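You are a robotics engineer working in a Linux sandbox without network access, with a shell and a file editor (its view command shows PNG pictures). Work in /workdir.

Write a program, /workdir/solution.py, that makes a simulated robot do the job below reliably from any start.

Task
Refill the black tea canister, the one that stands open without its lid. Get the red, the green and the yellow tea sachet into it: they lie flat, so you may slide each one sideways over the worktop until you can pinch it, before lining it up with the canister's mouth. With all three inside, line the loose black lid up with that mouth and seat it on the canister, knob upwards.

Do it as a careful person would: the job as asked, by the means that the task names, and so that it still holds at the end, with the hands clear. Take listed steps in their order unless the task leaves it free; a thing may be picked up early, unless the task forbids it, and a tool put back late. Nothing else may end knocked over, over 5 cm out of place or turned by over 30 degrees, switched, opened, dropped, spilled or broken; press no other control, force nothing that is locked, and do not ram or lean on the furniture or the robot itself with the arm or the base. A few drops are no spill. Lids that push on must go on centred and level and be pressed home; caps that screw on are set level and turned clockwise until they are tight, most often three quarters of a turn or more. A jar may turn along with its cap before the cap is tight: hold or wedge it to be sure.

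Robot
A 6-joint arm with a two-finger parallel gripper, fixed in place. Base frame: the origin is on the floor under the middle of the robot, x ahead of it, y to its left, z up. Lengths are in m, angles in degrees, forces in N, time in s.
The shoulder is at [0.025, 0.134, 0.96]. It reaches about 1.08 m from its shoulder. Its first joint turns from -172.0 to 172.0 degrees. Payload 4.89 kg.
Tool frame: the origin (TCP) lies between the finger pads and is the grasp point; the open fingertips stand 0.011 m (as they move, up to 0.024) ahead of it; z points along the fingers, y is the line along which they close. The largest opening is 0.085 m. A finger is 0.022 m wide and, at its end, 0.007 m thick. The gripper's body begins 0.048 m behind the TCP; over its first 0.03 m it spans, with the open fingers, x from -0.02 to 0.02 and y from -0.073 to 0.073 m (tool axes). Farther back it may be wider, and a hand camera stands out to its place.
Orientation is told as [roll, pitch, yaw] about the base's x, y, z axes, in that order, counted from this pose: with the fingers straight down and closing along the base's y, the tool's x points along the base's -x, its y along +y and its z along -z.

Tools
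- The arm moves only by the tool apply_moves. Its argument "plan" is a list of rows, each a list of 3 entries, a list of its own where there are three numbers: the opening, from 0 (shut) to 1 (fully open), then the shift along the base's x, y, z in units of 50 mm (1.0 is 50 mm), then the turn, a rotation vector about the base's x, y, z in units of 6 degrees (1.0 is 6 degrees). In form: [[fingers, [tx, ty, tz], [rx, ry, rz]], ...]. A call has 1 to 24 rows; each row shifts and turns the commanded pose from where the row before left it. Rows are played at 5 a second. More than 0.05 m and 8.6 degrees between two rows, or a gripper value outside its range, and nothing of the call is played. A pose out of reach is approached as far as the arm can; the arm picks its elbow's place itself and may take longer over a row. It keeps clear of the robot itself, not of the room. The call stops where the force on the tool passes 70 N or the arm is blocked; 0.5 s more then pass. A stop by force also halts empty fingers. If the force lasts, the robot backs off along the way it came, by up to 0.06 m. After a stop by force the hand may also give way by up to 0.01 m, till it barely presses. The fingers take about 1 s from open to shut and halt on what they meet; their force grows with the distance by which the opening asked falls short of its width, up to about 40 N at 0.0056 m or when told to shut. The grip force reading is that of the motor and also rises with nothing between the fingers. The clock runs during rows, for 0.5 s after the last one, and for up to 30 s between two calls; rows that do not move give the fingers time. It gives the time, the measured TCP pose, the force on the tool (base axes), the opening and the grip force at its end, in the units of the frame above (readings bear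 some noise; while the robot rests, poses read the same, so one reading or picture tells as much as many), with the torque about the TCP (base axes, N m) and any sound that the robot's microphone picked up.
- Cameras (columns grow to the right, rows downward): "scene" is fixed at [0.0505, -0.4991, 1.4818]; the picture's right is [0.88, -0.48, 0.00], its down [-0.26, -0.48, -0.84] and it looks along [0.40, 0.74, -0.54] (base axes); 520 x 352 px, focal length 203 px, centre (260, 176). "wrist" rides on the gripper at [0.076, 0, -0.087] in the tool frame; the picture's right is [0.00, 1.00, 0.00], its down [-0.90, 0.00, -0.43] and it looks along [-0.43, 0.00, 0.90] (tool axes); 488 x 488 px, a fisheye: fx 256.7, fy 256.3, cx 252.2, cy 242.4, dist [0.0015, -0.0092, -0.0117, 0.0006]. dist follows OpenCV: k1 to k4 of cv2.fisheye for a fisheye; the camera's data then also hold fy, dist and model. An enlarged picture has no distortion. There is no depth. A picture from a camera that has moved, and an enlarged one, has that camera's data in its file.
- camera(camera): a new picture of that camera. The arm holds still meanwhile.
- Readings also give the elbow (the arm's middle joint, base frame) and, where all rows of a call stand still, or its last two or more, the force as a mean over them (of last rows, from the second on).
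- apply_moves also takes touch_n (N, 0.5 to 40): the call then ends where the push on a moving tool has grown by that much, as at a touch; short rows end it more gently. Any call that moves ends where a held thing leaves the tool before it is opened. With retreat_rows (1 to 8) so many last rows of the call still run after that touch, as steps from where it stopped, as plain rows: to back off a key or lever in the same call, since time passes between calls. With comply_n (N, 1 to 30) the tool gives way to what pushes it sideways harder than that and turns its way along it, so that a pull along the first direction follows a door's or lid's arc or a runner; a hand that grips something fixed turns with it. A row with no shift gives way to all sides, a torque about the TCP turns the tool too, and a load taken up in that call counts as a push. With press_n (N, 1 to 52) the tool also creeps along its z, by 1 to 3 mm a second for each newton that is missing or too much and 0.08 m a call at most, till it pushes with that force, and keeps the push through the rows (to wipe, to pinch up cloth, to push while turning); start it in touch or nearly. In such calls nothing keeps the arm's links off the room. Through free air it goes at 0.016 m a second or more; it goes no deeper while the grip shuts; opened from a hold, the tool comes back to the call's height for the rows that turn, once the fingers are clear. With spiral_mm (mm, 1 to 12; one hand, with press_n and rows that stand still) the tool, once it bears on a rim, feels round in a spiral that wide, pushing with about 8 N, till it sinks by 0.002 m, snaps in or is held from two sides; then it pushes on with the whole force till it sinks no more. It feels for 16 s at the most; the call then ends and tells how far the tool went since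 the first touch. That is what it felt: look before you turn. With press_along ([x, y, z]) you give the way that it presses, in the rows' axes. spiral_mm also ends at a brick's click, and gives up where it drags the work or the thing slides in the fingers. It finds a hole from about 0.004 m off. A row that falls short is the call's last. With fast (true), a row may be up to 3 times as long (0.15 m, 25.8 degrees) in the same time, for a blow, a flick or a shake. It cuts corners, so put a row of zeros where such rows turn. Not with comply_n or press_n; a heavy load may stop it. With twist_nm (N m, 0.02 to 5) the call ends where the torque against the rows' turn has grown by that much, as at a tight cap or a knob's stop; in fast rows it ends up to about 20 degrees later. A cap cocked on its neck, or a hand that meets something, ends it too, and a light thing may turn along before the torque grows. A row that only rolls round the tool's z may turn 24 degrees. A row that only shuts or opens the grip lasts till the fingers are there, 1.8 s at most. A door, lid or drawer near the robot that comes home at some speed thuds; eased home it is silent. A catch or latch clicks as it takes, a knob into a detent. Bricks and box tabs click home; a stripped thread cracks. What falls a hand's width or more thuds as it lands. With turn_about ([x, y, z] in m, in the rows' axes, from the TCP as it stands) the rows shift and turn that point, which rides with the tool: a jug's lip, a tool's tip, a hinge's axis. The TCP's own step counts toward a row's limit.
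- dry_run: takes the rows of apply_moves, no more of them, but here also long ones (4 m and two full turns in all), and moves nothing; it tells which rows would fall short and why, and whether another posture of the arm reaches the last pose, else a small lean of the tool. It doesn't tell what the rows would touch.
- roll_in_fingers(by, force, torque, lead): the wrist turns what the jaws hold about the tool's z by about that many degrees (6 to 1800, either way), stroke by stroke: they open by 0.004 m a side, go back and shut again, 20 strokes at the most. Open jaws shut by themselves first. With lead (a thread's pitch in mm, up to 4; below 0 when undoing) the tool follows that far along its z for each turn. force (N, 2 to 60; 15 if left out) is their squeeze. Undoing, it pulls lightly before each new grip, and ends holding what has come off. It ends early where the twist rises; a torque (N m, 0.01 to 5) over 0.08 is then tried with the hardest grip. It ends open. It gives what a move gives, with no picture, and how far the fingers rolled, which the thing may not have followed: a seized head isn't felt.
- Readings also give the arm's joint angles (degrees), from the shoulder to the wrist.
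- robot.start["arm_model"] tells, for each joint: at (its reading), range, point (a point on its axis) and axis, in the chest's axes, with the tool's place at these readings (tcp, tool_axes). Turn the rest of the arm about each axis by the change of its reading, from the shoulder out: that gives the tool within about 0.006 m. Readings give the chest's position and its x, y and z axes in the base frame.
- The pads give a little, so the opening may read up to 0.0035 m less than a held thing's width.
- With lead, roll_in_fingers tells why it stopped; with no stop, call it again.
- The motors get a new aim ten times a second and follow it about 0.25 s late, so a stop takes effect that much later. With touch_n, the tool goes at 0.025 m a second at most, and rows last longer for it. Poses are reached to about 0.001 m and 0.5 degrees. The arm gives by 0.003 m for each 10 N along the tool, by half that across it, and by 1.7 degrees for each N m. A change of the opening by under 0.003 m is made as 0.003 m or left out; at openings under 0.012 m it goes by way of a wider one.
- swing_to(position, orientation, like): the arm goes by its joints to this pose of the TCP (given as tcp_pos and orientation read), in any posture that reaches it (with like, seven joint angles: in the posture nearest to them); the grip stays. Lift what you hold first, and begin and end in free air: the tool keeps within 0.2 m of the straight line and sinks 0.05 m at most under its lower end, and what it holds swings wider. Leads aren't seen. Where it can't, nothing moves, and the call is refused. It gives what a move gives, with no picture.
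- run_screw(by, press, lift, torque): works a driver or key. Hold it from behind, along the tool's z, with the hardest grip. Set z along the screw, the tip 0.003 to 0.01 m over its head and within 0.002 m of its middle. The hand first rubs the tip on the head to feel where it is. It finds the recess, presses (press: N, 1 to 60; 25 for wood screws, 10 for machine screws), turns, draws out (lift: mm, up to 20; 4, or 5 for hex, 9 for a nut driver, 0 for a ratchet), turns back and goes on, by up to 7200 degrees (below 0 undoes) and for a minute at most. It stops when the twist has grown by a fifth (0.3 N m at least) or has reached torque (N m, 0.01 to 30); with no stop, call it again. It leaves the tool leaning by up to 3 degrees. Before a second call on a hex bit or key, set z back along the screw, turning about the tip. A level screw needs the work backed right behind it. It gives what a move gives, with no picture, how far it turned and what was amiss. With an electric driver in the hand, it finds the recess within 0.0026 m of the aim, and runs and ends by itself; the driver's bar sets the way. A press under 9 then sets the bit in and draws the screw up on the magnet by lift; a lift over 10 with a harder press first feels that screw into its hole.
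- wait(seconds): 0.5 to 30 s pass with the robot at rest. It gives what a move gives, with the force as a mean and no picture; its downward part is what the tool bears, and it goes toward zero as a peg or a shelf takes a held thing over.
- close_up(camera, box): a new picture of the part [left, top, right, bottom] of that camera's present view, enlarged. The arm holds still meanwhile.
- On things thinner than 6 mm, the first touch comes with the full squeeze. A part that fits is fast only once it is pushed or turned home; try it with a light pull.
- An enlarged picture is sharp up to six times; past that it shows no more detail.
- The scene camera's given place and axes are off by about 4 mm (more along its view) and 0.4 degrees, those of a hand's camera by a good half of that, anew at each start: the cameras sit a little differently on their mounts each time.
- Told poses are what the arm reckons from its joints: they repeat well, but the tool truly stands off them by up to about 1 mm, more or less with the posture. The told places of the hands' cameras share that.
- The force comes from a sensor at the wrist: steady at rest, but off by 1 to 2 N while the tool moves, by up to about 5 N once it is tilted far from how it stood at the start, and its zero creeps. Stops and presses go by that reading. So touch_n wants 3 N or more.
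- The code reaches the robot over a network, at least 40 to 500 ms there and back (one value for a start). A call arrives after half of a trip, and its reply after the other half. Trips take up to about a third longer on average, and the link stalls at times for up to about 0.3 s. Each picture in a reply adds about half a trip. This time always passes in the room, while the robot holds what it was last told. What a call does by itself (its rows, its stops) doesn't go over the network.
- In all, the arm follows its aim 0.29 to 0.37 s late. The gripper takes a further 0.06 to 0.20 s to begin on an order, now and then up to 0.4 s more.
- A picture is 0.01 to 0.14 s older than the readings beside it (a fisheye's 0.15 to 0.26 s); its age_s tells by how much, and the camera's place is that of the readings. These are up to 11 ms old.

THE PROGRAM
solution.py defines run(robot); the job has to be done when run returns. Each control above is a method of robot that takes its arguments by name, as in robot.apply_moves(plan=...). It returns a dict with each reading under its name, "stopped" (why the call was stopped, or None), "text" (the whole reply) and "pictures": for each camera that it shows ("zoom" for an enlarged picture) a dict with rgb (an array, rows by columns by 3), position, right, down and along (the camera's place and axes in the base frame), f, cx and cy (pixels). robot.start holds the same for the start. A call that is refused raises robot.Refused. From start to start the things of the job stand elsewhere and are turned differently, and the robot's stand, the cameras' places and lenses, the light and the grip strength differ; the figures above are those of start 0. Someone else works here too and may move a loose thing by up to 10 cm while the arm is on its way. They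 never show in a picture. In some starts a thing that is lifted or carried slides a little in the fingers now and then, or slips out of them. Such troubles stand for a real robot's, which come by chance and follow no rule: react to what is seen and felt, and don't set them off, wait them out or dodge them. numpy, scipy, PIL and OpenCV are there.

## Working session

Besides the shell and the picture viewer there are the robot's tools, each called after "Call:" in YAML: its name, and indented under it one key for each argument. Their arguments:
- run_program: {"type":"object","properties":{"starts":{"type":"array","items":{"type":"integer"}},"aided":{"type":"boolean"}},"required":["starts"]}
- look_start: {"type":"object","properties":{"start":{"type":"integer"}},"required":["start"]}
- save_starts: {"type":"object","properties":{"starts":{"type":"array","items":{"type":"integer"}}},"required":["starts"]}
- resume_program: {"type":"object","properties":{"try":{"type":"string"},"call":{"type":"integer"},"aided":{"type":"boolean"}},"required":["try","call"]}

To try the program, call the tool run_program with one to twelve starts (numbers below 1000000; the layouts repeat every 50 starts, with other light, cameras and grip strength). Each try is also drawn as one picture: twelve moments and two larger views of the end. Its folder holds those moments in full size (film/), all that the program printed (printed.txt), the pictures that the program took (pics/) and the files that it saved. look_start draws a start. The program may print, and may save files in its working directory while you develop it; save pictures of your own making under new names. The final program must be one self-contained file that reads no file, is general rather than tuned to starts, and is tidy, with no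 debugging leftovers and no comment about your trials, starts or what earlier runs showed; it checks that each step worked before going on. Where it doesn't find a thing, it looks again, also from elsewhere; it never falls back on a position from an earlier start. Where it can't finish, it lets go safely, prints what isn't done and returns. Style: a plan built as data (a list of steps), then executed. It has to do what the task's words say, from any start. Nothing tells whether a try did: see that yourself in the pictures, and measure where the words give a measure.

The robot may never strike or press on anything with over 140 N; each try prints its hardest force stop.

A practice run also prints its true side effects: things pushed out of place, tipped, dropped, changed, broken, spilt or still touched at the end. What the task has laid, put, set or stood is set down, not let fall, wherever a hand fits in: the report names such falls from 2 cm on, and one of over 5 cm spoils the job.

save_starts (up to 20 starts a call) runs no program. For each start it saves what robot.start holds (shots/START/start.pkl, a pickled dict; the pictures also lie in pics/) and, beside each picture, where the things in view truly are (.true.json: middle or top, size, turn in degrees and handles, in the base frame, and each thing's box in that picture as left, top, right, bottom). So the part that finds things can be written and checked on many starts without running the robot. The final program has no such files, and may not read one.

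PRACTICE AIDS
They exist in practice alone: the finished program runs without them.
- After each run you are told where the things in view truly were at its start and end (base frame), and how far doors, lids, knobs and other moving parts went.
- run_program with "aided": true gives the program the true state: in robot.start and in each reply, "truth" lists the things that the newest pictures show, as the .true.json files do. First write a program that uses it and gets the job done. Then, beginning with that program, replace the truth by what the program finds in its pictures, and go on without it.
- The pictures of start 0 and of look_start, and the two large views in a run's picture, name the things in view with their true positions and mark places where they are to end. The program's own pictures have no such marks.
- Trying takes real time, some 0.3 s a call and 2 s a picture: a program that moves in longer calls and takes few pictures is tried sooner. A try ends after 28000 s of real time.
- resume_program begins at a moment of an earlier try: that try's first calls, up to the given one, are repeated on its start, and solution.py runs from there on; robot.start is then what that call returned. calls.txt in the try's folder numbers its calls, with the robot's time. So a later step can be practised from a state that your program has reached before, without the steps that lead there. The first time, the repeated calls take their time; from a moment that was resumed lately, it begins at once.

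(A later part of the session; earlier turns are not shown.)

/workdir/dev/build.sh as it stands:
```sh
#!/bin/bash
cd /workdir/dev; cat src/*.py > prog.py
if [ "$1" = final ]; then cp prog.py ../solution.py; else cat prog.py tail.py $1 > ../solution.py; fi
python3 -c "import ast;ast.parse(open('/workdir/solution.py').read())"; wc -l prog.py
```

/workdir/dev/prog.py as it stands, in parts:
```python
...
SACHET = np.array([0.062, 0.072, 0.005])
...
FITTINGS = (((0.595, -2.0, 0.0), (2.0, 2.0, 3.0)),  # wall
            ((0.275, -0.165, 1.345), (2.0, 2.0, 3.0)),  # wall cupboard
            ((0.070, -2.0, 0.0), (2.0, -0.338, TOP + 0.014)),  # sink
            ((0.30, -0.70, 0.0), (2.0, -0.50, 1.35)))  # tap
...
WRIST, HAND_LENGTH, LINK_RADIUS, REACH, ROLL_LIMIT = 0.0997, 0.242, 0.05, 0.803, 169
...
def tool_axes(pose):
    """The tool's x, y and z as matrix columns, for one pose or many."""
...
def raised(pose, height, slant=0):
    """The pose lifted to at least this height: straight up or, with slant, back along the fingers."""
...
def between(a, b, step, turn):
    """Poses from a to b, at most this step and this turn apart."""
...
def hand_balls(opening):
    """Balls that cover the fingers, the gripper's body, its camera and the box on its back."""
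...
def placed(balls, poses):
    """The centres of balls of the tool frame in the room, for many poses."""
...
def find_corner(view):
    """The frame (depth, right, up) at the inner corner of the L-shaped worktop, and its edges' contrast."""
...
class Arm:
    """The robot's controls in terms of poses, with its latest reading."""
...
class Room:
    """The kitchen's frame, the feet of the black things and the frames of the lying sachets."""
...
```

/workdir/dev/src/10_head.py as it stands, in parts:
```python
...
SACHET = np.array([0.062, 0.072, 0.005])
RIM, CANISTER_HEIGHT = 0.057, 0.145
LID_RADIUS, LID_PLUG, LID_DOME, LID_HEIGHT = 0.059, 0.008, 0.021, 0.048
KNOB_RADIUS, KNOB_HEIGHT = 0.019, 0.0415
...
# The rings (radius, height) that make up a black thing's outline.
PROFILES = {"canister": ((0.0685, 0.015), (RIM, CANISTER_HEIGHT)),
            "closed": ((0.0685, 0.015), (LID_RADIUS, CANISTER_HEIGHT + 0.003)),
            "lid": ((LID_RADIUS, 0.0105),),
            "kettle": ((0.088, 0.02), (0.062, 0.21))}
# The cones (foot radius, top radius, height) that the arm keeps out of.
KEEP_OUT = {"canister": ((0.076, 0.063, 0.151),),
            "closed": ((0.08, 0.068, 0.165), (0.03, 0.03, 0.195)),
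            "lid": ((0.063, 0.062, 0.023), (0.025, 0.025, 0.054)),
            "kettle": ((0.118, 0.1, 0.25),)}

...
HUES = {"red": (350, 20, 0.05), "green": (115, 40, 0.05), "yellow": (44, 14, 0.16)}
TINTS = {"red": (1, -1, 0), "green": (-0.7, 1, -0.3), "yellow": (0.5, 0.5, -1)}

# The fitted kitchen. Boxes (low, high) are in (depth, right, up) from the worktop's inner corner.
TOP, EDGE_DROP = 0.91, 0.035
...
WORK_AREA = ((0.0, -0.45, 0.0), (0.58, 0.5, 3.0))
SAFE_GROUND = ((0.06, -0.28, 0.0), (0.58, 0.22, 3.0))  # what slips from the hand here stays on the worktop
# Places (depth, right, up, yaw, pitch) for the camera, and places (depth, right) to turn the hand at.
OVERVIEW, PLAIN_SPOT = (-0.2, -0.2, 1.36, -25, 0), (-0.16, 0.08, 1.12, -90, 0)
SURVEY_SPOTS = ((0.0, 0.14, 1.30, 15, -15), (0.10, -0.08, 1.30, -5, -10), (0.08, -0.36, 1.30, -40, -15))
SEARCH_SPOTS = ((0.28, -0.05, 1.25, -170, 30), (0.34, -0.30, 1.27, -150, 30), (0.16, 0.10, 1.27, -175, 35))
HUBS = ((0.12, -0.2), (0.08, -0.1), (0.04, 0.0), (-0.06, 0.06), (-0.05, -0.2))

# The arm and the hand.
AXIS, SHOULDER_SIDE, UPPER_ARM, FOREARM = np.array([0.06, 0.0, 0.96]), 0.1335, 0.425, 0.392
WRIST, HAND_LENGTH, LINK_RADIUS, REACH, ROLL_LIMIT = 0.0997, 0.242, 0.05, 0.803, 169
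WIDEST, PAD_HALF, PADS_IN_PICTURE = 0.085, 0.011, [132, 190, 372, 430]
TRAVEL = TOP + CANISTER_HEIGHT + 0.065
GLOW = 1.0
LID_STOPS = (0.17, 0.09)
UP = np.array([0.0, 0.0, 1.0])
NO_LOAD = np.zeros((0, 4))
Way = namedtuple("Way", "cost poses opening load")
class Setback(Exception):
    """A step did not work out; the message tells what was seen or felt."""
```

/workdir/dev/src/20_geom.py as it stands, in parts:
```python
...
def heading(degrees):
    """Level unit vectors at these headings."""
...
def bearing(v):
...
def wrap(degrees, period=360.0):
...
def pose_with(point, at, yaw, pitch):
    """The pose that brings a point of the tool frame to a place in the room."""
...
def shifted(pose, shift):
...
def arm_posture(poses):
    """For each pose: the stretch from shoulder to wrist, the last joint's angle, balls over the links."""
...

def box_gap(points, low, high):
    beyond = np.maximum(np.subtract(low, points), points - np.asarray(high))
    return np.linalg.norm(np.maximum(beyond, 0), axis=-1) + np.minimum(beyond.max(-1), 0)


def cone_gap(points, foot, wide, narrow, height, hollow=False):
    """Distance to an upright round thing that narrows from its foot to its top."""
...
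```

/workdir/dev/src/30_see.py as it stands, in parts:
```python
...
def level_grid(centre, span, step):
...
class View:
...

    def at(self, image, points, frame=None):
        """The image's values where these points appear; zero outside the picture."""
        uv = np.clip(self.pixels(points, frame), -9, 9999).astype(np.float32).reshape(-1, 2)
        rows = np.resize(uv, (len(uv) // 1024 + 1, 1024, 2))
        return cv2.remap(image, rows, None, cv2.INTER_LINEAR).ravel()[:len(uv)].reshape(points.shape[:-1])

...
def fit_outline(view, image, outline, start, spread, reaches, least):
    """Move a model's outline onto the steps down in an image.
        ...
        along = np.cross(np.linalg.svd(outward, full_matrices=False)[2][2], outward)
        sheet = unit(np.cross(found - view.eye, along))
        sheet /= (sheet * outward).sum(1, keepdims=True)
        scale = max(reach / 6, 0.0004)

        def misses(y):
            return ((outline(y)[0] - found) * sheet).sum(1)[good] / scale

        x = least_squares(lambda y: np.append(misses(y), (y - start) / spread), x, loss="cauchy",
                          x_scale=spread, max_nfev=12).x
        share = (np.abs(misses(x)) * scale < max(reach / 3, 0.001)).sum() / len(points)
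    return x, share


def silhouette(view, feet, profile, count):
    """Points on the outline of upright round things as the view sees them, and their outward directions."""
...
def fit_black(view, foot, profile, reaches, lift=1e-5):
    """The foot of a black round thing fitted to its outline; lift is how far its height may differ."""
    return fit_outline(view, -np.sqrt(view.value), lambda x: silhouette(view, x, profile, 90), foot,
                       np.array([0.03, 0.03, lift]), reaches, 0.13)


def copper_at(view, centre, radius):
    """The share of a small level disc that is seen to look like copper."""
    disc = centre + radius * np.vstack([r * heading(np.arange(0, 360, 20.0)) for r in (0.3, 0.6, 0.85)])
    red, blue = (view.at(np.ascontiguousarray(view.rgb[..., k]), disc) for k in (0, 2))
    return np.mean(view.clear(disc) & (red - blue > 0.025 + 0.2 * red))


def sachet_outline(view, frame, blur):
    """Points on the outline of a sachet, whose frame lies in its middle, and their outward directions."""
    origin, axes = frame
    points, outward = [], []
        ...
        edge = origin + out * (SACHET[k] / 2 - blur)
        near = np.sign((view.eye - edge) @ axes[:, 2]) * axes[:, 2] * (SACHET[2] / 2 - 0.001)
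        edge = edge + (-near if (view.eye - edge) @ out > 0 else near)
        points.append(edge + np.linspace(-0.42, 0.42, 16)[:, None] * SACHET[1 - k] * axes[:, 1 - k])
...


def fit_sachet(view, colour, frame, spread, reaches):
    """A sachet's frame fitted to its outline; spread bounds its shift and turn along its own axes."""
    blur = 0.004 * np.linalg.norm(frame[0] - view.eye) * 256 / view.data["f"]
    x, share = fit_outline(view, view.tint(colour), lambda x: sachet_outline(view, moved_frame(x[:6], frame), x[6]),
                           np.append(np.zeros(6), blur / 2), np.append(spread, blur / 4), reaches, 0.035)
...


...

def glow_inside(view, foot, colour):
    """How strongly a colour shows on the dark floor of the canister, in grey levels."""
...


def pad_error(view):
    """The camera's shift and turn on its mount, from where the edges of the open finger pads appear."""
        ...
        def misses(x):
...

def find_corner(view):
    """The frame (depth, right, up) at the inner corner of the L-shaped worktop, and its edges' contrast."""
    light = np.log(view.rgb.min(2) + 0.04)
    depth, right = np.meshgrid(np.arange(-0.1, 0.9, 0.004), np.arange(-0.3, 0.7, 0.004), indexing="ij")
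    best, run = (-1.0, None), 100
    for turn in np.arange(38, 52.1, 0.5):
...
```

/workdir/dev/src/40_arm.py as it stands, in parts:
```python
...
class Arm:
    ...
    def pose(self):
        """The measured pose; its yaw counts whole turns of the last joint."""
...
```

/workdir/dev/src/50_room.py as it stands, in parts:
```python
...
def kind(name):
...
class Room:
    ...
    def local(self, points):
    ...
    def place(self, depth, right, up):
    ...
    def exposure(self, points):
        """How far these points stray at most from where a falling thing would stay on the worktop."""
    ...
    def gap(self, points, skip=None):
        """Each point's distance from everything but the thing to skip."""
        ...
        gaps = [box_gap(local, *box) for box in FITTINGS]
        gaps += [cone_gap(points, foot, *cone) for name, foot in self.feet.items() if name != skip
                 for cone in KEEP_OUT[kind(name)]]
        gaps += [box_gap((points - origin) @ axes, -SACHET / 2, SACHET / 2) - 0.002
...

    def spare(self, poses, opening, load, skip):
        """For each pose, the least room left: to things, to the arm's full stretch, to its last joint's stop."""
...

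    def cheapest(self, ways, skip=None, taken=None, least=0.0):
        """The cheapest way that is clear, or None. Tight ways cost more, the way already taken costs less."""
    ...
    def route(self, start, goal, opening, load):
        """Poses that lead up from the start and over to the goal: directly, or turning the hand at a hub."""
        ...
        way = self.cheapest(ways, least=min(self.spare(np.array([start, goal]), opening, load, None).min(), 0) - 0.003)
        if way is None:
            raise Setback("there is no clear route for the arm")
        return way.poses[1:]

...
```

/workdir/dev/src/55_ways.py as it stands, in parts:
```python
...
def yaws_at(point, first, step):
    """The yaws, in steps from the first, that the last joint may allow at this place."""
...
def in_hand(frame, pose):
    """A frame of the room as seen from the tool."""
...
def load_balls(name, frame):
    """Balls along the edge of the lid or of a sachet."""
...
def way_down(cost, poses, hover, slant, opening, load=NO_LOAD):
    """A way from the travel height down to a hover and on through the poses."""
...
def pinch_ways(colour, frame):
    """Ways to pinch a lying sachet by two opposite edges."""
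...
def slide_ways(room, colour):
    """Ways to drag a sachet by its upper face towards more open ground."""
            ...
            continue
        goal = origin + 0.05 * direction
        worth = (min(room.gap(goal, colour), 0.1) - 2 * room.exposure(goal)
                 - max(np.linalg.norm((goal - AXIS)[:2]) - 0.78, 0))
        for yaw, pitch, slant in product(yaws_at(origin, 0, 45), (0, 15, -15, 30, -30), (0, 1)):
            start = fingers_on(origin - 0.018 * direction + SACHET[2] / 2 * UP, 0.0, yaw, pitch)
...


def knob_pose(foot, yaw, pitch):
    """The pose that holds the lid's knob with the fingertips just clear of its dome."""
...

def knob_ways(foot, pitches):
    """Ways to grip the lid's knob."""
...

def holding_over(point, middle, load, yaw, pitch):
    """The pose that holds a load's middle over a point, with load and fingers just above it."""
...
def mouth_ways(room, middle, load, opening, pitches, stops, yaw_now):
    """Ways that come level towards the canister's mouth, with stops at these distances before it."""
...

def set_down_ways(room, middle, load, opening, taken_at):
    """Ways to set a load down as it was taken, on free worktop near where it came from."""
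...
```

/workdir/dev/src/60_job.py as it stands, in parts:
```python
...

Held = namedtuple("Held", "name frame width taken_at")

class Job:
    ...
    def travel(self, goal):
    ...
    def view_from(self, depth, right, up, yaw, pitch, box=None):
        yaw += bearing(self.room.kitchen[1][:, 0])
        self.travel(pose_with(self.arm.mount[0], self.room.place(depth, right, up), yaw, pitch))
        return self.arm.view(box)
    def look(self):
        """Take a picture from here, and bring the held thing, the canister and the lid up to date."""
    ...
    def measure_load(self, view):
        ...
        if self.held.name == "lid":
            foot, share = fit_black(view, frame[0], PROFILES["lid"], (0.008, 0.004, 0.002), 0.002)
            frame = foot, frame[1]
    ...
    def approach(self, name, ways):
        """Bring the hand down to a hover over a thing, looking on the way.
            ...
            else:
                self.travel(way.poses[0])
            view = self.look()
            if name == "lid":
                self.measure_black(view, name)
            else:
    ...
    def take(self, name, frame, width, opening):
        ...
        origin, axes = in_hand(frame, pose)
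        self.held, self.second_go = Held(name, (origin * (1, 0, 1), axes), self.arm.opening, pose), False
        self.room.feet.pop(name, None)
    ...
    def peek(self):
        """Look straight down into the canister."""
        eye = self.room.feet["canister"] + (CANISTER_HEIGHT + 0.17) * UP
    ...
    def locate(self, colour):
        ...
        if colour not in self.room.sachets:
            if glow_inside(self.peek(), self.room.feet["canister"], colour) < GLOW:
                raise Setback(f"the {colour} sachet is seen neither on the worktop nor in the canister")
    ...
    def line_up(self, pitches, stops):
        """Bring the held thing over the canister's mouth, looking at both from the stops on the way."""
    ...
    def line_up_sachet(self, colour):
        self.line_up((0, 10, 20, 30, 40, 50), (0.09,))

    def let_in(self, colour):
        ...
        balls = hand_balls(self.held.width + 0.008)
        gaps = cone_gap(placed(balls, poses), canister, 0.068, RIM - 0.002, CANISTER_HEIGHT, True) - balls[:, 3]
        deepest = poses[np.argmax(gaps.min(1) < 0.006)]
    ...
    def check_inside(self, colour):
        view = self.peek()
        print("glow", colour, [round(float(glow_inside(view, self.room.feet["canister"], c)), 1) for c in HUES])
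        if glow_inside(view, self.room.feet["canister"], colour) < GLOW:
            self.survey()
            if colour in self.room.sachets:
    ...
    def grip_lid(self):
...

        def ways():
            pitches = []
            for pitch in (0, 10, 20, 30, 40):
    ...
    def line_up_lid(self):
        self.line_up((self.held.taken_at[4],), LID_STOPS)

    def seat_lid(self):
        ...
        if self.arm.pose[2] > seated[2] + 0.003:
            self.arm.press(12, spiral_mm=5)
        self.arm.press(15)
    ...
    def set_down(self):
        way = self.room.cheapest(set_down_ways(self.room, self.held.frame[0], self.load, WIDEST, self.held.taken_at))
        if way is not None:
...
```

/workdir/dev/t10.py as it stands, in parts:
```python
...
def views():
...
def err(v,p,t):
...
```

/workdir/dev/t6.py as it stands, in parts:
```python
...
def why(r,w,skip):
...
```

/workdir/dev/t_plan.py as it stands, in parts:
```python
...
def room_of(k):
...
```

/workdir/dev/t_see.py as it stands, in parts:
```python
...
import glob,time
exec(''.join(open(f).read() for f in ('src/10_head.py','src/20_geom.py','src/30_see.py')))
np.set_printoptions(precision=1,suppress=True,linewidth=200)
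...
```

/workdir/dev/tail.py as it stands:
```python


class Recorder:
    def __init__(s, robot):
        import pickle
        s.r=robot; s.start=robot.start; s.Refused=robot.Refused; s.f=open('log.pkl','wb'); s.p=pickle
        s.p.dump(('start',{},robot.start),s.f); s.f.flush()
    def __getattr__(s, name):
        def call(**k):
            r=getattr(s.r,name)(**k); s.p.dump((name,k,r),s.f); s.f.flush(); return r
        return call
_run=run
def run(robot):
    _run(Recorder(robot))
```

```bash
cd /workdir/dev; cp -r src src_013; python3 - <<'EOF'
import re
def sub(f,a,b,n=1):
    s=open('src/'+f).read(); assert s.count(a)>=1,(f,a); assert n==0 or s.count(a)==n,(f,a,s.count(a)); open('src/'+f,'w').write(s.replace(a,b))
H='10_head.py'
sub(H,'''RIM, CANISTER_HEIGHT = 0.057, 0.145
LID_RADIUS, LID_PLUG, LID_DOME, LID_HEIGHT = 0.059, 0.008, 0.021, 0.048''','''BELLY, RIM, MOUTH, CANISTER_HEIGHT = 0.0685, 0.0586, 0.055, 0.145
LID_RADIUS, LID_PLUG, LID_DOME, LID_HEIGHT = 0.06, 0.008, 0.021, 0.048''')
sub(H,'''((0.0685, 0.015), (RIM''','''((BELLY, 0.015), (RIM''')
sub(H,'''((0.0685, 0.015), (LID_''','''((BELLY, 0.015), (LID_''')
sub(H,'''# The cones (foot radius, top radius, height) that the arm keeps out of.
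KEEP_OUT = {"canister": ((0.076, 0.063, 0.151),),
            "closed": ((0.08, 0.068, 0.165), (0.03, 0.03, 0.195)),
            "lid": ((0.063, 0.062, 0.023), (0.025, 0.025, 0.054)),
            "kettle": ((0.118, 0.1, 0.25),)}''','''# The cones (depth and right from the thing's foot, foot radius, top radius, height) that the arm keeps out of.
KEEP_OUT = {"canister": ((0, 0, 0.076, 0.063, 0.151),),
            "closed": ((0, 0, 0.08, 0.068, 0.165), (0, 0, 0.03, 0.03, 0.195)),
            "lid": ((0, 0, 0.063, 0.062, 0.023), (0, 0, 0.025, 0.025, 0.054)),
            "kettle": ((0, 0, 0.1, 0.078, 0.25), (-0.11, 0, 0.042, 0.042, 0.225), (-0.035, -0.085, 0.036, 0.036, 0.05))}''')
sub(H,'''TINTS = {"red": (1, -1, 0), "green": (-0.7, 1, -0.3), "yellow": (0.5, 0.5, -1)}
''','''TINTS = {"red": (1, -1, 0), "green": (-0.7, 1, -0.3), "yellow": (0.5, 0.5, -1)}
HUES_IN_SHADE = {"red": (-45, 17), "yellow": (17, 62), "green": (62, 165)}
''')
sub(H,'''SAFE_GROUND = ((0.06, -0.28, 0.0), (0.58, 0.22, 3.0))''','''SAFE_GROUND = ((0.10, -0.24, 0.0), (0.58, 0.2, 3.0))''')
sub(H,'''HUBS = ((0.12, -0.2), (0.08, -0.1), (0.04, 0.0), (-0.06, 0.06), (-0.05, -0.2))
''','''HUBS = ((0.18, -0.2), (0.12, -0.2), (0.14, -0.08), (0.08, -0.1), (0.11, 0.02), (0.04, 0.0), (-0.06, 0.06), (-0.05, -0.2))
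# How far before the canister's mouth the hand stops to look (m), and the pitches that it may have there.
SACHET_STOPS, SACHET_PITCHES = (0.09,), (0, 10, 20, 30, 40, 50)
LID_STOPS, LID_PITCHES = (0.17, 0.09), (0, 10, 20, 30, 40)
''')
sub(H,'''GLOW = 1.0
LID_STOPS = (0.17, 0.09)
''','')
G='20_geom.py'
sub(G,'''def box_gap(''','''def within_reach(pose):
    """The pose, drawn in towards the arm's base as far as need be."""
    poses = np.linspace(pose, shifted(pose, 0.3 * heading(bearing(AXIS - pose[:3]))), 31)
    return poses[np.argmax(arm_posture(poses)[0] < REACH - 0.01)]


def box_gap(''')
S='30_see.py'
sub(S,'''        x = least_squares(lambda y: np.append(misses(y), (y - start) / spread), x, loss="cauchy",
                          x_scale=spread, max_nfev=12).x
''','''        def residuals(y):
            miss = misses(y)
            return np.append(np.sign(miss) * np.sqrt(np.log1p(miss ** 2)), (y - start) / spread)

        x = least_squares(residuals, x, x_scale=spread, max_nfev=12).x
''')
sub(S,'''    return fit_outline(view, -np.sqrt(view.value), lambda x: silhouette(view, x, profile, 90), foot,
                       np.array([0.03, 0.03, lift]), reaches, 0.13)
''','''    pixel = view.pixel_size(foot + profile[-1][1] * UP)
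    x, share = fit_outline(view, -np.sqrt(view.value),
                           lambda x: silhouette(view, x[:3], np.subtract(profile, (x[3], 0)), 90),
                           np.append(foot, 1.3 * pixel), np.array([0.03, 0.03, lift, pixel / 3]),
                           np.maximum(reaches, 3.5 * pixel), 0.13)
    return x[:3], share
''')
sub(S,'''    def at(self, image''','''    def pixel_size(self, point):
        return np.linalg.norm(point - self.eye) / self.data["f"]

    def at(self, image''')
sub(S,'''    blur = 0.004 * np.linalg.norm(frame[0] - view.eye) * 256 / view.data["f"]
''','''    blur = view.pixel_size(frame[0])
''')
s=open('src/'+S).read(); a=s.index('def glow_inside'); b=s.index('def pad_error')
s=s[:a]+'''def topmost_colour(view, foot):
    """The colour of the sachet that lies uppermost on the canister's dark floor, or None."""
    floor = level_grid(foot + 0.015 * UP, MOUTH, 0.003).reshape(-1, 3)
    floor = floor[np.linalg.norm((floor - foot)[:, :2], axis=1) < MOUTH]
    rgb = np.stack([view.at(cv2.GaussianBlur(channel, (0, 0), 2), floor) for channel in cv2.split(view.rgb)], -1)
    rgb = rgb[np.argsort(rgb.sum(1))]
    glow = rgb[-len(rgb) // 4:].mean(0) - rgb[:len(rgb) // 3].mean(0)
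    hue = wrap(cv2.cvtColor(glow[None, None], cv2.COLOR_RGB2HSV)[0, 0, 0])
    return next((name for name, (low, high) in HUES_IN_SHADE.items() if low < hue <= high and np.ptp(glow) > 0.003),
                None)


'''+s[b:]
s=s.replace('\n\n\n\ndef find_corner','\n\n\ndef find_corner').replace('''        near = np.sign(''','''        face = np.sign(''').replace('''(-near if (view.eye - edge) @ out > 0 else near)''','''(-face if (view.eye - edge) @ out > 0 else face)''')
s=s.replace('''    red, blue = (view.at(np.ascontiguousarray(view.rgb[..., k]), disc) for k in (0, 2))''','''    red, _, blue = (view.at(channel, disc) for channel in cv2.split(view.rgb))''')
open('src/'+S,'w').write(s)
R='50_room.py'
sub(R,'''        gaps += [cone_gap(points, foot, *cone) for name, foot in self.feet.items() if name != skip
                 for cone in KEEP_OUT[kind(name)]]''','''        gaps += [cone_gap(local, self.local(foot) + (depth, right, 0), *cone)
                 for name, foot in self.feet.items() if name != skip for depth, right, *cone in KEEP_OUT[kind(name)]]''')
sub(R,'''    def spare(self''','''    def worth(self, spot, skip=None):
        """How good a place is for taking a thing from: open, safe and well within reach."""
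        return (min(self.gap(spot, skip), 0.15) - 2 * self.exposure(spot)
                - max(np.linalg.norm((spot - AXIS)[:2]) - 0.76, 0))

    def spare(self''')
W='55_ways.py'
sub(W,'''        goal = origin + 0.05 * direction
        worth = (min(room.gap(goal, colour), 0.1) - 2 * room.exposure(goal)
                 - max(np.linalg.norm((goal - AXIS)[:2]) - 0.78, 0))
''','''        worth = room.worth(origin + 0.05 * direction, colour)
''')
s=open('src/'+W).read(); a=s.index('def knob_ways'); b=s.index('def holding_over')
s=s[:a]+'''def can_seat(room, pitch):
    """Whether a lid gripped at this pitch can be brought to the canister's mouth."""
    frame = in_hand((np.zeros(3), np.eye(3)), knob_pose(np.zeros(3), 0, pitch))
    ways = mouth_ways(room, frame[0], load_balls("lid", frame), 2 * KNOB_RADIUS, (pitch,), LID_STOPS, 0)
    return room.cheapest(ways, "lid", least=0.005) is not None


def knob_ways(room):
    """Ways to grip the lid's knob. Those that only serve to move the lid to open ground come last."""
    foot = room.feet["lid"]
    for pitch in LID_PITCHES:
        cost = abs(pitch - 15) / 40 + 20 * (not can_seat(room, pitch))
        for yaw, slant in product(yaws_at(foot, 0, 15), (0, 1)):
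            grip = knob_pose(foot, yaw, pitch)
            load = load_balls("lid", in_hand((foot + 0.02 * UP, np.eye(3)), grip))
            yield way_down(cost + abs(yaw + 110) / 300, [grip], 0.045, slant, 0.062, load)


'''+s[b:]
a=s.index('def set_down_ways')
s=s[:a]+'''def set_down_ways(room, middle, load, pitch, yaw_now):
    """Ways to set a load down level on open worktop."""
    for spot in level_grid(room.place(0.22, -0.03, TOP), 0.2, 0.04).reshape(-1, 3):
        worth = room.worth(spot)
        for yaw, slant in product(yaws_at(spot, yaw_now, 60), (0, 1)):
            yield way_down(abs(yaw - yaw_now) / 100 - 60 * worth, [holding_over(spot, middle, load, yaw, pitch)],
                           0.02, slant, WIDEST, load)

'''
open('src/'+W,'w').write(s)
J='60_job.py'
sub(J,'''self.travel(pose_with(self.arm.mount[0], self.room.place(depth, right, up), yaw, pitch))''','''self.travel(within_reach(pose_with(self.arm.mount[0], self.room.place(depth, right, up), yaw, pitch)))''')
sub(J,'''PROFILES["lid"], (0.008, 0.004, 0.002), 0.002)''','''PROFILES["lid"], (0.012, 0.005, 0.002), 0.01)''')
sub(J,'''            if glow_inside(self.peek(), self.room.feet["canister"], colour) < GLOW:''','''            if self.peek() != colour:''')
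sub(J,'''        """Look straight down into the canister."""''','''        """Look straight down into the canister; the result is the colour of the uppermost sachet in it."""''')
sub(J,'''        self.travel(way.poses[0])
        return self.look()
''','''        self.travel(way.poses[0])
        view = self.look()
        return topmost_colour(view, self.room.feet["canister"])
''')
sub(J,'''self.line_up((0, 10, 20, 30, 40, 50), (0.09,))''','''self.line_up(SACHET_PITCHES, SACHET_STOPS)''')
sub(J,'''canister, 0.068, RIM - 0.002, CANISTER_HEIGHT''','''canister, BELLY, MOUTH, CANISTER_HEIGHT''')
sub(J,'''        view = self.peek()
        print("glow", colour, [round(float(glow_inside(view, self.room.feet["canister"], c)), 1) for c in HUES])
        if glow_inside(view, self.room.feet["canister"], colour) < GLOW:
''','''        if self.peek() != colour:
''')
s=open('src/'+J).read(); a=s.index('\n        def ways():'); b=s.index('        if way is None:\n            raise Setback("there is no room to reach the lid')
s=s[:a]+'''        way = self.approach("lid", lambda: knob_ways(self.room))
'''+s[b:]
open('src/'+J,'w').write(s)
sub(J,'spiral_mm=5','spiral_mm=4')
sub(J,'''set_down_ways(self.room, self.held.frame[0], self.load, WIDEST, self.held.taken_at))''','''set_down_ways(self.room, self.held.frame[0], self.load, self.held.pitch,
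                                               self.arm.pose[3]))''')
sub(J,'name frame width taken_at','name frame width pitch')
sub(J,'self.arm.opening, pose), False','self.arm.opening, pose[4]), False')
sub(J,'(self.held.taken_at[4],)','(self.held.pitch,)')
EOF
./build.sh; cat > t16.py <<'EOF'
exec(open('t10.py').read().split('if __na'+'me')[0])
for d,i,nm,v,prior,t,*rest in sorted(views(),key=lambda s:(s[2]=='peek',s[0],s[1])):
    if t is None: continue
    if nm=='peek': print(d,i,rest[0][-1],topmost_colour(v,prior)); continue
    x,s=fit_black(v,prior,PROFILES['lid' if nm=='held' else nm],(0.012,0.005,0.002),0.01 if nm=='held' else 1e-5)
    print(f'{d[4:]:8s}{i:4d} {nm:9s} {err(v,x,t)} s{s:.2f}')
EOF
python3 t16.py | pr -2 -t -w 130
```

```text
1195 prog.py
start0	  22 canister  [-0.1  0.9 -0. ] s0.69			 start27  128 held	[-0.7 -1.   1.4] s0.52
start1	  37 canister  [-1.8 -0.  -0. ] s0.96			 start27  130 held	[-1.1 -0.3  0.9] s0.44
start1	  56 canister  [ 0.1  0.6  0. ] s0.94			 start27  130 canister	[-2.4 -0.2  0. ] s0.67
start1	  74 canister  [-0.7  0.8  0. ] s1.00			 start27  138 held	[-5.2 -0.1  0.3] s0.50
start1	  82 lid       [-0.5  0.4 -0. ] s0.88			 start27  140 held	[-5.7 -0.2  0.8] s0.42
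start1	  85 lid       [ 0.7  0.1 -0. ] s0.53			 start27  140 canister	[-2.7 -0.1  0. ] s0.59
start1	  90 held      [ 0.8 -0.1  0.9] s0.64			 start31   81 canister	[ 0.1  1.6 -0. ] s0.69
start1	  92 held      [ 0.1 -0.2  0.3] s0.46			 start31  102 canister	[ 0.5  1.4  0. ] s0.63
start1	  92 canister  [-0.6  0.9  0. ] s0.72			 start31  120 canister	[ 0.6  1.4  0. ] s0.62
start10	  22 canister  [ 0.3 -0.3 -0. ] s1.00			 start31  128 lid	[ 1.2  0.4 -0. ] s0.94
start10	  42 canister  [-0.9 -0.8  0. ] s1.00			 start31  131 lid	[ 1.   1.4  0. ] s0.76
start10	  73 canister  [ 0.3 -0.6  0. ] s1.00			 start32   22 canister	[-1.1  0.4 -0. ] s0.90
start10	  81 lid       [ 0.9  0.  -0. ] s0.97			 start32   40 canister	[-1.4 -0.6  0. ] s0.89
start10	  84 lid       [ 1.1 -0.1 -0. ] s0.74			 start32   58 canister	[-1.3 -0.6  0. ] s0.87
start10	  89 held      [ 1.3 -0.6 -0.2] s0.61			 start32   66 lid	[-1.2 -1.2 -0. ] s1.00
start10	  91 held      [ 0.6 -0.4 -0.1] s0.47			 start32   69 lid	[-0.1 -1.  -0. ] s0.63
start10	  91 canister  [ 0.2 -0.2  0. ] s0.76			 start32   74 held	[-0.5 -0.   0.5] s0.52
start13	  40 canister  [ 0.4  0.2 -0. ] s0.90			 start32   76 held	[-0.  -0.4  0.1] s0.41
start13	  58 canister  [-0.2  0.4  0. ] s0.84			 start32   76 canister	[-1.3 -0.2  0. ] s0.64
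start13	  77 canister  [-1.  -0.3  0. ] s0.97			 013_start1 43 red red
start13	  87 lid       [-0.  -0.4 -0. ] s1.00			 013_start1 62 green green
start13	 100 lid       [-0.  -0.5 -0. ] s1.00			 013_start1 80 yellow yellow
start13	 112 lid       [-0.2 -0.5 -0. ] s0.99			 013_start10 28 red red
start13	 124 lid       [ 0.  -0.4 -0. ] s1.00			 013_start10 48 green green
start13	 136 lid       [ 0.  -0.4 -0. ] s1.00			 013_start10 79 yellow yellow
start13	 148 lid       [ 0.  -0.2 -0. ] s1.00			 013_start13 46 red red
start18	  23 canister  [-0.8 -0.2 -0. ] s0.87			 013_start13 64 green green
start18	  41 canister  [-0.9 -0.2  0. ] s0.70			 013_start13 83 yellow yellow
start18	  59 canister  [-0.9 -0.3  0. ] s0.86			 013_start18 29 red red
start18	  80 lid       [-1.  -1.3 -0. ] s1.00			 013_start18 47 green green
start18	  83 lid       [-0.1 -1.  -0. ] s0.80			 013_start18 78 yellow yellow
start18	  88 held      [ 0.2 -0.1  0.6] s0.59			 013_start27 34 red red
start18	  90 held      [-0.6 -0.3 -0.2] s0.37			 013_start27 75 green green
start18	  90 canister  [-0.9 -0.4 -0. ] s0.67			 013_start27 113 yellow yellow
start27	  28 canister  [-2.2  0.4  0. ] s0.60			 013_start31 87 red red
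start27	  69 canister  [-2.2  0.1  0. ] s0.52			 013_start31 108 green green
start27	 107 canister  [-2.2  0.6  0. ] s0.56			 013_start31 126 yellow yellow
start27	 115 lid       [-1.8  0.2 -0. ] s1.00			 013_start32 28 red red
start27	 118 lid       [-0.6  0.4 -0. ] s0.68			 013_start32 46 green green
start27	 126 held      [-1.  -1.2  0.5] s0.57			 013_start32 64 yellow yellow
```

```bash
cd /workdir/dev; cat > t17.py <<'EOF'
exec(open('t6.py').read().split('if __na'+'me__==')[0].split('\n',1)[1].join([open('t_plan.py').read().split('if __na'+'me')[0],'']))
for k in range(35):
    r,arm,c=room_of(k); line=f'{k:2d} {(r.kitchen[0]@r.kitchen[1])[:2]}'; here=arm.pose
    seq=(OVERVIEW,PLAIN_SPOT)+SURVEY_SPOTS+SEARCH_SPOTS
    for d,t,u,yaw,p in seq:
        g0=pose_with(arm.mount[0],r.place(d,t,u),yaw+45,p); g=within_reach(g0); w=Way(0,[g,g],WIDEST,NO_LOAD)
        line+=f' | {np.linalg.norm(g-g0)*1000:.0f} {why(r,w,None) or ""}'
        try: line+=f'r{len(r.route(here,g,WIDEST,NO_LOAD))}'
        except Setback: line+='NOROUTE'
        here=g
    print(line)
EOF
python3 t17.py
```

```text
Traceback (most recent call last):
  File "/workdir/dev/t17.py", line 7, in <module>
    line+=f' | {np.linalg.norm(g-g0)*1000:.0f} {why(r,w,None) or ""}'
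                                                ~~~^^^^^^^^^^
  File "<string>", line 25, in why
  File "<string>", line 25, in <genexpr>
TypeError: cone_gap() takes from 5 to 6 positional arguments but 7 were given
```

```bash
cd /workdir/dev; cat > plan_lib.py <<'EOF'
from common import load
import time,sys
exec(open('prog.py').read())
np.set_printoptions(precision=2,suppress=True,linewidth=200)
NM={'red':'black tea sachet','green':'green tea sachet','yellow':'camomile sachet'}
class Fake:
    def __init__(s,st): s.start=st
def room_of(k):
    s,T=load(k); arm=Arm(Fake(s)); r=Room(); (o,ax),c=find_corner(arm.first_view)
    ax=np.array([heading(45.),heading(-45.),UP]).T; l=o@ax; l[0]=0.53+0.05*round((l[0]-0.53)/0.05); l[1]=0.282+0.05*round((l[1]-0.28)/0.05); r.kitchen=(ax@l,ax)
    r.feet={'closed 1':r.place(0.47,0.02,TOP),'closed 2':r.place(0.48,0.17,TOP),'kettle':r.place(0.215,0.345,TOP)}
    for a,b in(('canister','tea canister'),('lid','tea canister lid')):
        if b in T: r.feet[a]=np.append(T[b]['centre'][:2],TOP)
    for c_,n in NM.items():
        if n in T: r.sachets[c_]=(np.append(T[n]['centre'][:2],TOP+0.0025),Rotation.from_euler('z',T[n]['yaw'],degrees=True).as_matrix())
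    return r,arm,c
def spare(r,w,skip):
    return r.spare(np.vstack([between(a,b,0.02,10) for a,b in zip(w.poses,w.poses[1:])]),w.opening,w.load,skip).min()*1000
def why(r,w,skip):
    poses=np.vstack([between(a,b,0.02,10) for a,b in zip(w.poses,w.poses[1:])])
    st,roll,links=arm_posture(poses); balls=np.vstack([hand_balls(w.opening),w.load]); rad=np.append(balls[:,3],np.full(links.shape[1],LINK_RADIUS))
    P=np.hstack([placed(balls,poses),links]); out={'reach':(REACH-st.max())/2,'roll':(ROLL_LIMIT-abs(roll).max())/500}
    for i,b in enumerate(FITTINGS): out[['wall','cup','sink','tap'][i]]=(box_gap(r.local(P),*b)-rad).min()
    for n,f in r.feet.items():
        if n!=skip: out[n]=min((cone_gap(r.local(P),r.local(f)+(a,b,0),*c)-rad).min() for a,b,*c in KEEP_OUT[n.split()[0]])
    for n,(o,ax) in r.sachets.items():
        if n!=skip: out[n]=(box_gap((P-o)@ax,-SACHET/2,SACHET/2)-0.002-rad).min()
    return {k:round(float(v)*1000) for k,v in out.items() if v<0.004}
EOF
sed -i "1s/.*/exec(open('plan_lib.py').read())/" t17.py; python3 t17.py
```

```text
 0 [0.58 0.33] | 0 r2 | 0 r2 | 0 r2 | 0 r2 | 0 r2 | 0 r4 | 0 r2 | 0 r2
 1 [0.63 0.28] | 0 r2 | 0 r2 | 0 r2 | 20 r2 | 0 r2 | 0 r4 | 0 r2 | 0 r2
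 2 [0.63 0.33] | 0 r2 | 0 r2 | 20 r2 | 40 r2 | 0 r2 | 0 r4 | 0 r2 | 0 r2
 3 [0.58 0.28] | 0 r2 | 0 r2 | 0 r2 | 0 r2 | 0 r2 | 0 r2 | 0 r2 | 0 r2
 4 [0.53 0.28] | 0 r2 | 0 r2 | 0 r2 | 0 r2 | 0 r2 | 0 r2 | 0 r2 | 0 r2
 5 [0.53 0.33] | 0 r2 | 0 r2 | 0 r2 | 0 r2 | 0 r2 | 0 r2 | 0 r2 | 0 r2
 6 [0.58 0.38] | 0 r2 | 0 r2 | 20 r2 | 10 r2 | 0 r2 | 0 r4 | 0 r2 | 0 r2
 7 [0.58 0.33] | 0 r2 | 0 r2 | 0 r2 | 0 r2 | 0 r2 | 0 r4 | 0 r2 | 0 r2
 8 [0.58 0.33] | 0 r2 | 0 r2 | 0 r2 | 0 r2 | 0 r2 | 0 r4 | 0 r2 | 0 r2
 9 [0.53 0.33] | 0 r2 | 0 r2 | 0 r2 | 0 r2 | 0 r2 | 0 r2 | 0 r2 | 0 r2
10 [0.53 0.28] | 0 r2 | 0 r2 | 0 r2 | 0 r2 | 0 r2 | 0 r2 | 0 r2 | 0 r2
11 [0.58 0.28] | 0 r2 | 0 r2 | 0 r2 | 0 r2 | 0 r2 | 0 r2 | 0 r2 | 0 r2
12 [0.53 0.28] | 0 r2 | 0 r2 | 0 r2 | 0 r2 | 0 r2 | 0 r2 | 0 r2 | 0 r2
13 [0.63 0.33] | 0 r2 | 0 r2 | 20 r2 | 40 r2 | 0 r2 | 0 r4 | 0 r2 | 0 r2
14 [0.63 0.28] | 0 r2 | 0 r2 | 0 r2 | 20 r2 | 0 r2 | 0 r4 | 0 r2 | 0 r2
15 [0.58 0.33] | 0 r2 | 0 r2 | 0 r2 | 0 r2 | 0 r2 | 0 r4 | 0 r2 | 0 r2
16 [0.63 0.33] | 0 r2 | 0 r2 | 20 r2 | 40 r2 | 0 r2 | 0 r4 | 10 r2 | 0 r2
17 [0.63 0.28] | 0 r2 | 0 r2 | 0 r2 | 20 r2 | 0 r2 | 0 r4 | 0 r2 | 0 r2
18 [0.58 0.33] | 0 r2 | 0 r2 | 0 r2 | 0 r2 | 0 r2 | 0 r4 | 0 r2 | 0 r2
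19 [0.63 0.28] | 0 r2 | 0 r2 | 0 r2 | 20 r2 | 0 r2 | 0 r4 | 0 r2 | 0 r2
20 [0.58 0.33] | 0 r2 | 0 r2 | 0 r2 | 0 r2 | 0 r2 | 0 r4 | 0 r2 | 0 r2
21 [0.58 0.33] | 0 r2 | 0 r2 | 0 r2 | 0 r2 | 0 r2 | 0 r4 | 0 r2 | 0 r2
22 [0.53 0.33] | 0 r2 | 0 r2 | 0 r2 | 0 r2 | 0 r2 | 0 r2 | 0 r2 | 0 r2
23 [0.58 0.28] | 0 r2 | 0 r2 | 0 r2 | 0 r2 | 0 r2 | 0 r2 | 0 r2 | 0 r2
24 [0.53 0.18] | 0 r2 | 0 r2 | 0 r2 | 0 r2 | 0 r2 | 0 r2 | 0 r2 | 0 r2
25 [0.63 0.33] | 0 r2 | 0 r2 | 20 r2 | 40 r2 | 0 r2 | 0 r4 | 0 r2 | 0 r2
26 [0.58 0.38] | 0 r2 | 0 r2 | 20 r2 | 10 r2 | 0 r2 | 0 r4 | 0 r2 | 0 r2
27 [0.58 0.33] | 0 r2 | 0 r2 | 0 r2 | 0 r2 | 0 r2 | 0 r4 | 0 r2 | 0 r2
28 [0.58 0.33] | 0 r2 | 0 r2 | 0 r2 | 0 r2 | 0 r2 | 0 r4 | 0 r2 | 0 r2
29 [0.63 0.38] | 0 r2 | 0 r2 | 50 r2 | 50 r2 | 0 r2 | 0 r4 | 10 r2 | 0 r2
30 [0.58 0.38] | 0 r2 | 0 r2 | 20 r2 | 0 r2 | 0 r2 | 0 r4 | 0 r2 | 0 r2
31 [0.63 0.28] | 0 r2 | 0 r2 | 0 r2 | 20 r2 | 0 r2 | 0 r4 | 0 r2 | 0 r2
32 [0.58 0.38] | 0 r2 | 0 r2 | 20 r2 | 10 r2 | 0 r2 | 0 r4 | 0 r2 | 0 r2
33 [0.63 0.33] | 0 r2 | 0 r2 | 20 r2 | 40 r2 | 0 r2 | 0 r4 | 10 r2 | 0 r2
34 [0.63 0.33] | 0 r2 | 0 r2 | 20 r2 | 40 r2 | 0 r2 | 0 r4 | 10 r2 | 0 r2
```

```bash
cd /workdir/dev; cat > t18.py <<'EOF'
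exec(open('plan_lib.py').read())
import copy
RAD={'canister':0.0685,'closed':0.0685,'lid':0.06,'kettle':0.095}
def ok(r,name,p):
    l=r.local(p); rad=RAD.get(name,0.042)
    if l[0]<rad*0.6 or l[0]>0.595-rad or l[1]<-0.342+rad: return False
    for n,f in r.feet.items():
        if n!=name and np.linalg.norm((f-p)[:2])<rad+RAD[kind(n)]+0.008: return False
    return all(np.linalg.norm((f[0]-p)[:2])>rad+0.045 for n,f in r.sachets.items() if n!=name)
def sim(r):
    out=[]
    for col in list(r.sachets):
        for n in range(6):
            w=r.cheapest(pinch_ways(col,r.sachets[col]),col)
            if w: break
            s=r.cheapest(slide_ways(r,col),col)
            if s is None: out.append(f'{col} NOSLIDE {r.local(r.sachets[col][0])[:2]}'); break
            o,ax=r.sachets[col]; r.sachets[col]=(o+(s.poses[3]-s.poses[2])[:3]*0.85,ax); out.append(f'{col} slide')
        if not w: out.append(f'{col} NOPINCH'); r.sachets.pop(col); continue
        g=w.poses[2]; fr=in_hand(r.sachets.pop(col),g); ld=load_balls(col,fr)
        m=r.cheapest(mouth_ways(r,fr[0],ld,0.062,SACHET_PITCHES,SACHET_STOPS,g[3]))
        if m is None: out.append('NOMOUTH'); continue
        try:
            P=r.route(shifted(g,0.03*UP),m.poses[0],0.062,ld); e=r.exposure(np.array(P+m.poses)[:,:3])-r.exposure(g[:3])
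            if e>0.03: out.append(f'exp{e:.2f}')
        except Setback: out.append('NOROUTE')
    if 'lid' not in r.feet: return out
    for n in range(3):
        w=r.cheapest(knob_ways(r),'lid')
        if w is None: out.append(f'NOKNOB {r.local(r.feet["lid"])[:2]}'); break
        g=w.poses[2]; fr=in_hand((r.feet.pop('lid'),np.eye(3)),g); ld=load_balls('lid',fr)
        m=r.cheapest(mouth_ways(r,fr[0],ld,0.038,(g[4],),LID_STOPS,g[3]))
        if m is None:
            t0=time.time(); m=r.cheapest(set_down_ways(r,fr[0],ld,g[4],g[3]))
            if m is None: out.append('NOSETDOWN'); break
            r.feet['lid']=np.append((m.poses[2][:3]+tool_axes(m.poses[2])@fr[0])[:2],TOP); out.append(f'relocate {r.local(r.feet["lid"])[:2]} {time.time()-t0:.1f}s'); done=False
        else: done=True
        try: r.route(shifted(g,0.03*UP),m.poses[0],0.038,ld)
        except Setback: out.append('lid NOROUTE')
        if done: break
    else: out.append('NOSEAT')
    return out
rng=np.random.default_rng(int(sys.argv[1]))
for k in range(int(sys.argv[1])%2,35,2):
    r0,arm,c=room_of(k)
    if k==24: continue
    for name in (None,'canister','canister','lid','lid','red','green','yellow'):
        r=copy.deepcopy(r0)
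        if name:
            if name not in r.feet and name not in r.sachets: continue
            p0=r.feet[name] if name in r.feet else r.sachets[name][0]
            for _ in range(100):
                p=p0+rng.uniform(0.05,0.1)*heading(rng.uniform(0,360))
                if ok(r,name,p): break
            else: continue
            if name in r.feet: r.feet[name]=p
            else: r.sachets[name]=(p,r.sachets[name][1])
        cl=r.local(r.feet['canister'])[:2]; out=sim(r)
        if out: print(k,name,'can',cl,f"d{np.linalg.norm((r.feet['canister']-AXIS)[:2]):.2f}",out,flush=True)
EOF
export OMP_NUM_THREADS=1; (timeout 570 python3 t18.py 0 > o0.txt & timeout 570 python3 t18.py 1 > o1.txt; wait); cat o0.txt o1.txt
```

```text
4 lid can [ 0.33 -0.19] d0.82 ['NOKNOB [0.11 0.22]']
4 lid can [ 0.33 -0.19] d0.82 ['NOKNOB [0.2  0.18]']
6 lid can [ 0.33 -0.18] d0.88 ['NOKNOB [0.17 0.19]']
10 None can [ 0.2  -0.12] d0.70 ['yellow slide']
10 canister can [ 0.24 -0.2 ] d0.72 ['yellow slide', 'yellow slide', 'yellow NOSLIDE [ 0.41 -0.17]', 'yellow NOPINCH']
10 lid can [ 0.2  -0.12] d0.70 ['yellow slide']
10 lid can [ 0.2  -0.12] d0.70 ['yellow slide']
10 red can [ 0.2  -0.12] d0.70 ['yellow slide']
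10 green can [ 0.2  -0.12] d0.70 ['yellow slide']
10 yellow can [ 0.2  -0.12] d0.70 ['yellow NOSLIDE [ 0.4 -0.1]', 'yellow NOPINCH']
18 None can [ 0.08 -0.26] d0.61 ['exp0.04']
18 canister can [ 0.13 -0.22] d0.67 ['red slide']
18 canister can [ 0.12 -0.21] d0.67 ['red slide']
18 lid can [ 0.08 -0.26] d0.61 ['exp0.04']
18 lid can [ 0.08 -0.26] d0.61 ['exp0.04']
18 red can [ 0.08 -0.26] d0.61 ['exp0.03', 'exp0.04']
18 green can [ 0.08 -0.26] d0.61 ['exp0.04']
18 yellow can [ 0.08 -0.26] d0.61 ['exp0.04']
20 canister can [ 0.39 -0.2 ] d0.93 ['lid NOROUTE']
22 lid can [ 0.25 -0.22] d0.74 ['NOKNOB [0.1  0.22]']
26 canister can [ 0.43 -0.2 ] d0.97 ['relocate [ 0.11 -0.09] 0.5s', 'relocate [ 0.11 -0.14] 0.4s', 'relocate [ 0.11 -0.14] 0.4s', 'NOSEAT']
30 lid can [ 0.31 -0.26] d0.85 ['NOKNOB [0.18 0.18]']
30 lid can [ 0.31 -0.26] d0.85 ['NOKNOB [0.2  0.17]']
32 yellow can [ 0.17 -0.27] d0.72 ['yellow slide']
3 canister can [ 0.25 -0.2 ] d0.79 ['green slide']
3 canister can [ 0.26 -0.12] d0.80 ['yellow slide']
5 lid can [ 0.32 -0.22] d0.81 ['NOKNOB [0.2  0.17]']
7 lid can [ 0.23 -0.24] d0.77 ['NOKNOB [0.1  0.23]']
9 canister can [ 0.24 -0.11] d0.75 ['yellow slide']
11 canister can [ 0.23 -0.08] d0.78 ['yellow slide']
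13 canister can [ 0.11 -0.06] d0.73 ['yellow slide']
13 red can [ 0.16 -0.09] d0.77 ['red slide']
17 yellow can [ 0.31 -0.22] d0.89 ['yellow NOSLIDE [ 0.35 -0.1 ]', 'yellow NOPINCH']
19 lid can [ 0.27 -0.27] d0.86 ['NOKNOB [0.33 0.01]']
21 canister can [ 0.41 -0.17] d0.95 ['lid NOROUTE']
27 canister can [ 0.44 -0.13] d0.99 ['relocate [ 0.11 -0.14] 0.5s', 'relocate [ 0.11 -0.14] 0.6s', 'relocate [ 0.11 -0.14] 0.6s', 'NOSEAT']
27 green can [ 0.35 -0.17] d0.90 ['green slide', 'green slide']
29 None can [ 0.31 -0.27] d0.90 ['red slide']
29 canister can [ 0.4  -0.25] d0.99 ['relocate [ 0.11 -0.14] 0.5s', 'relocate [ 0.11 -0.14] 0.3s', 'relocate [ 0.11 -0.14] 0.4s', 'NOSEAT']
29 canister can [ 0.36 -0.23] d0.95 ['red slide']
29 lid can [ 0.31 -0.27] d0.90 ['red slide']
29 lid can [ 0.31 -0.27] d0.90 ['red slide']
29 red can [ 0.31 -0.27] d0.90 ['exp0.03']
29 green can [ 0.31 -0.27] d0.90 ['red slide']
29 yellow can [ 0.31 -0.27] d0.90 ['red slide']
31 canister can [ 0.41 -0.13] d1.00 ['relocate [ 0.11 -0.14] 0.3s', 'relocate [ 0.11 -0.14] 0.3s', 'relocate [ 0.11 -0.14] 0.4s', 'NOSEAT']
31 canister can [ 0.31 -0.13] d0.90 ['green slide']
```

```bash
cd /workdir/dev; cat > ed.py <<'EOF'
def sub(f,a,b,n=1):
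    import glob
    f=glob.glob('src/%s*'%f)[0]; s=open(f).read(); assert s.count(a)>=1,(f,a); assert n==0 or s.count(a)==n,(f,a,s.count(a)); open(f,'w').write(s.replace(a,b))
EOF
python3 - <<'EOF'
from ed import sub
sub('10','(0.09,), (0, 10, 20, 30, 40, 50)','(0.09,), (0, 10, 20, 30, 40, 50, 60)')
sub('10','(0.17, 0.09), (0, 10, 20, 30, 40)','(0.17, 0.09), (0, 10, 20, 30, 40, 50, 60)')
sub('55','yaws_at(origin, 0, 45), (0, 15, -15, 30, -30), (0, 1)','yaws_at(origin, 0, 30), (0, 15, -15, 30, -30, 45, 55), (0, 1)')
sub('55','''    return Way(cost + 0.05 * slant, [raised(above, TRAVEL, slant), above, *poses], opening, load)''','''    return Way(cost + 0.05 * slant, [raised(above, TRAVEL, slant), above, *poses], opening, load)''')
sub('55','''yield way_down(cost, [grip], 0.03, slant, width + play, load)''','''yield way_down(cost, [grip], 0.03, slant, width + play, load if slant else NO_LOAD)''')
sub('55','''[grip], 0.045, slant, 0.062, load)''','''[grip], 0.045, slant, 0.062, load if slant else NO_LOAD)''')
EOF
./build.sh; cat > t19.py <<'EOF'
exec(open('t18.py').read().split('rng=')[0])
def case(k,name,pos):
    r,arm,c=room_of(k); p=r.place(*pos,TOP)
    if name in r.feet: r.feet[name]=p
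    else: r.sachets[name]=(p+0.0025*UP,r.sachets[name][1])
    return r
if __name__=='__main__':
  for k,name,pos in ((4,'lid',(.11,.22)),(4,'lid',(.2,.18)),(6,'lid',(.17,.19)),(22,'lid',(.1,.22)),(30,'lid',(.18,.18)),(19,'lid',(.33,.01)),(31,'lid',(.19,.18)),(20,'canister',(.39,-.2)),(21,'canister',(.41,-.17)),(26,'canister',(.43,-.2)),(27,'canister',(.44,-.13)),(29,'canister',(.4,-.25)),(31,'canister',(.41,-.13)),(10,'canister',(.24,-.2)),(10,'yellow',(.4,-.1)),(17,'yellow',(.35,-.1))):
    t0=time.time(); print(k,name,pos,sim(case(k,name,pos)),f'{time.time()-t0:.0f}s',flush=True)
EOF
python3 t19.py
```

```text
1195 prog.py
4 lid (0.11, 0.22) [] 3s
4 lid (0.2, 0.18) [] 4s
6 lid (0.17, 0.19) [] 4s
22 lid (0.1, 0.22) [] 2s
30 lid (0.18, 0.18) [] 4s
19 lid (0.33, 0.01) [] 3s
31 lid (0.19, 0.18) [] 4s
20 canister (0.39, -0.2) ['lid NOROUTE'] 6s
21 canister (0.41, -0.17) ['lid NOROUTE'] 4s
26 canister (0.43, -0.2) [] 5s
27 canister (0.44, -0.13) [] 6s
29 canister (0.4, -0.25) [] 5s
31 canister (0.41, -0.13) [] 4s
10 canister (0.24, -0.2) ['yellow slide'] 8s
10 yellow (0.4, -0.1) ['yellow slide', 'yellow NOSLIDE [ 0.44 -0.14]', 'yellow NOPINCH'] 24s
17 yellow (0.35, -0.1) ['yellow slide'] 7s
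```

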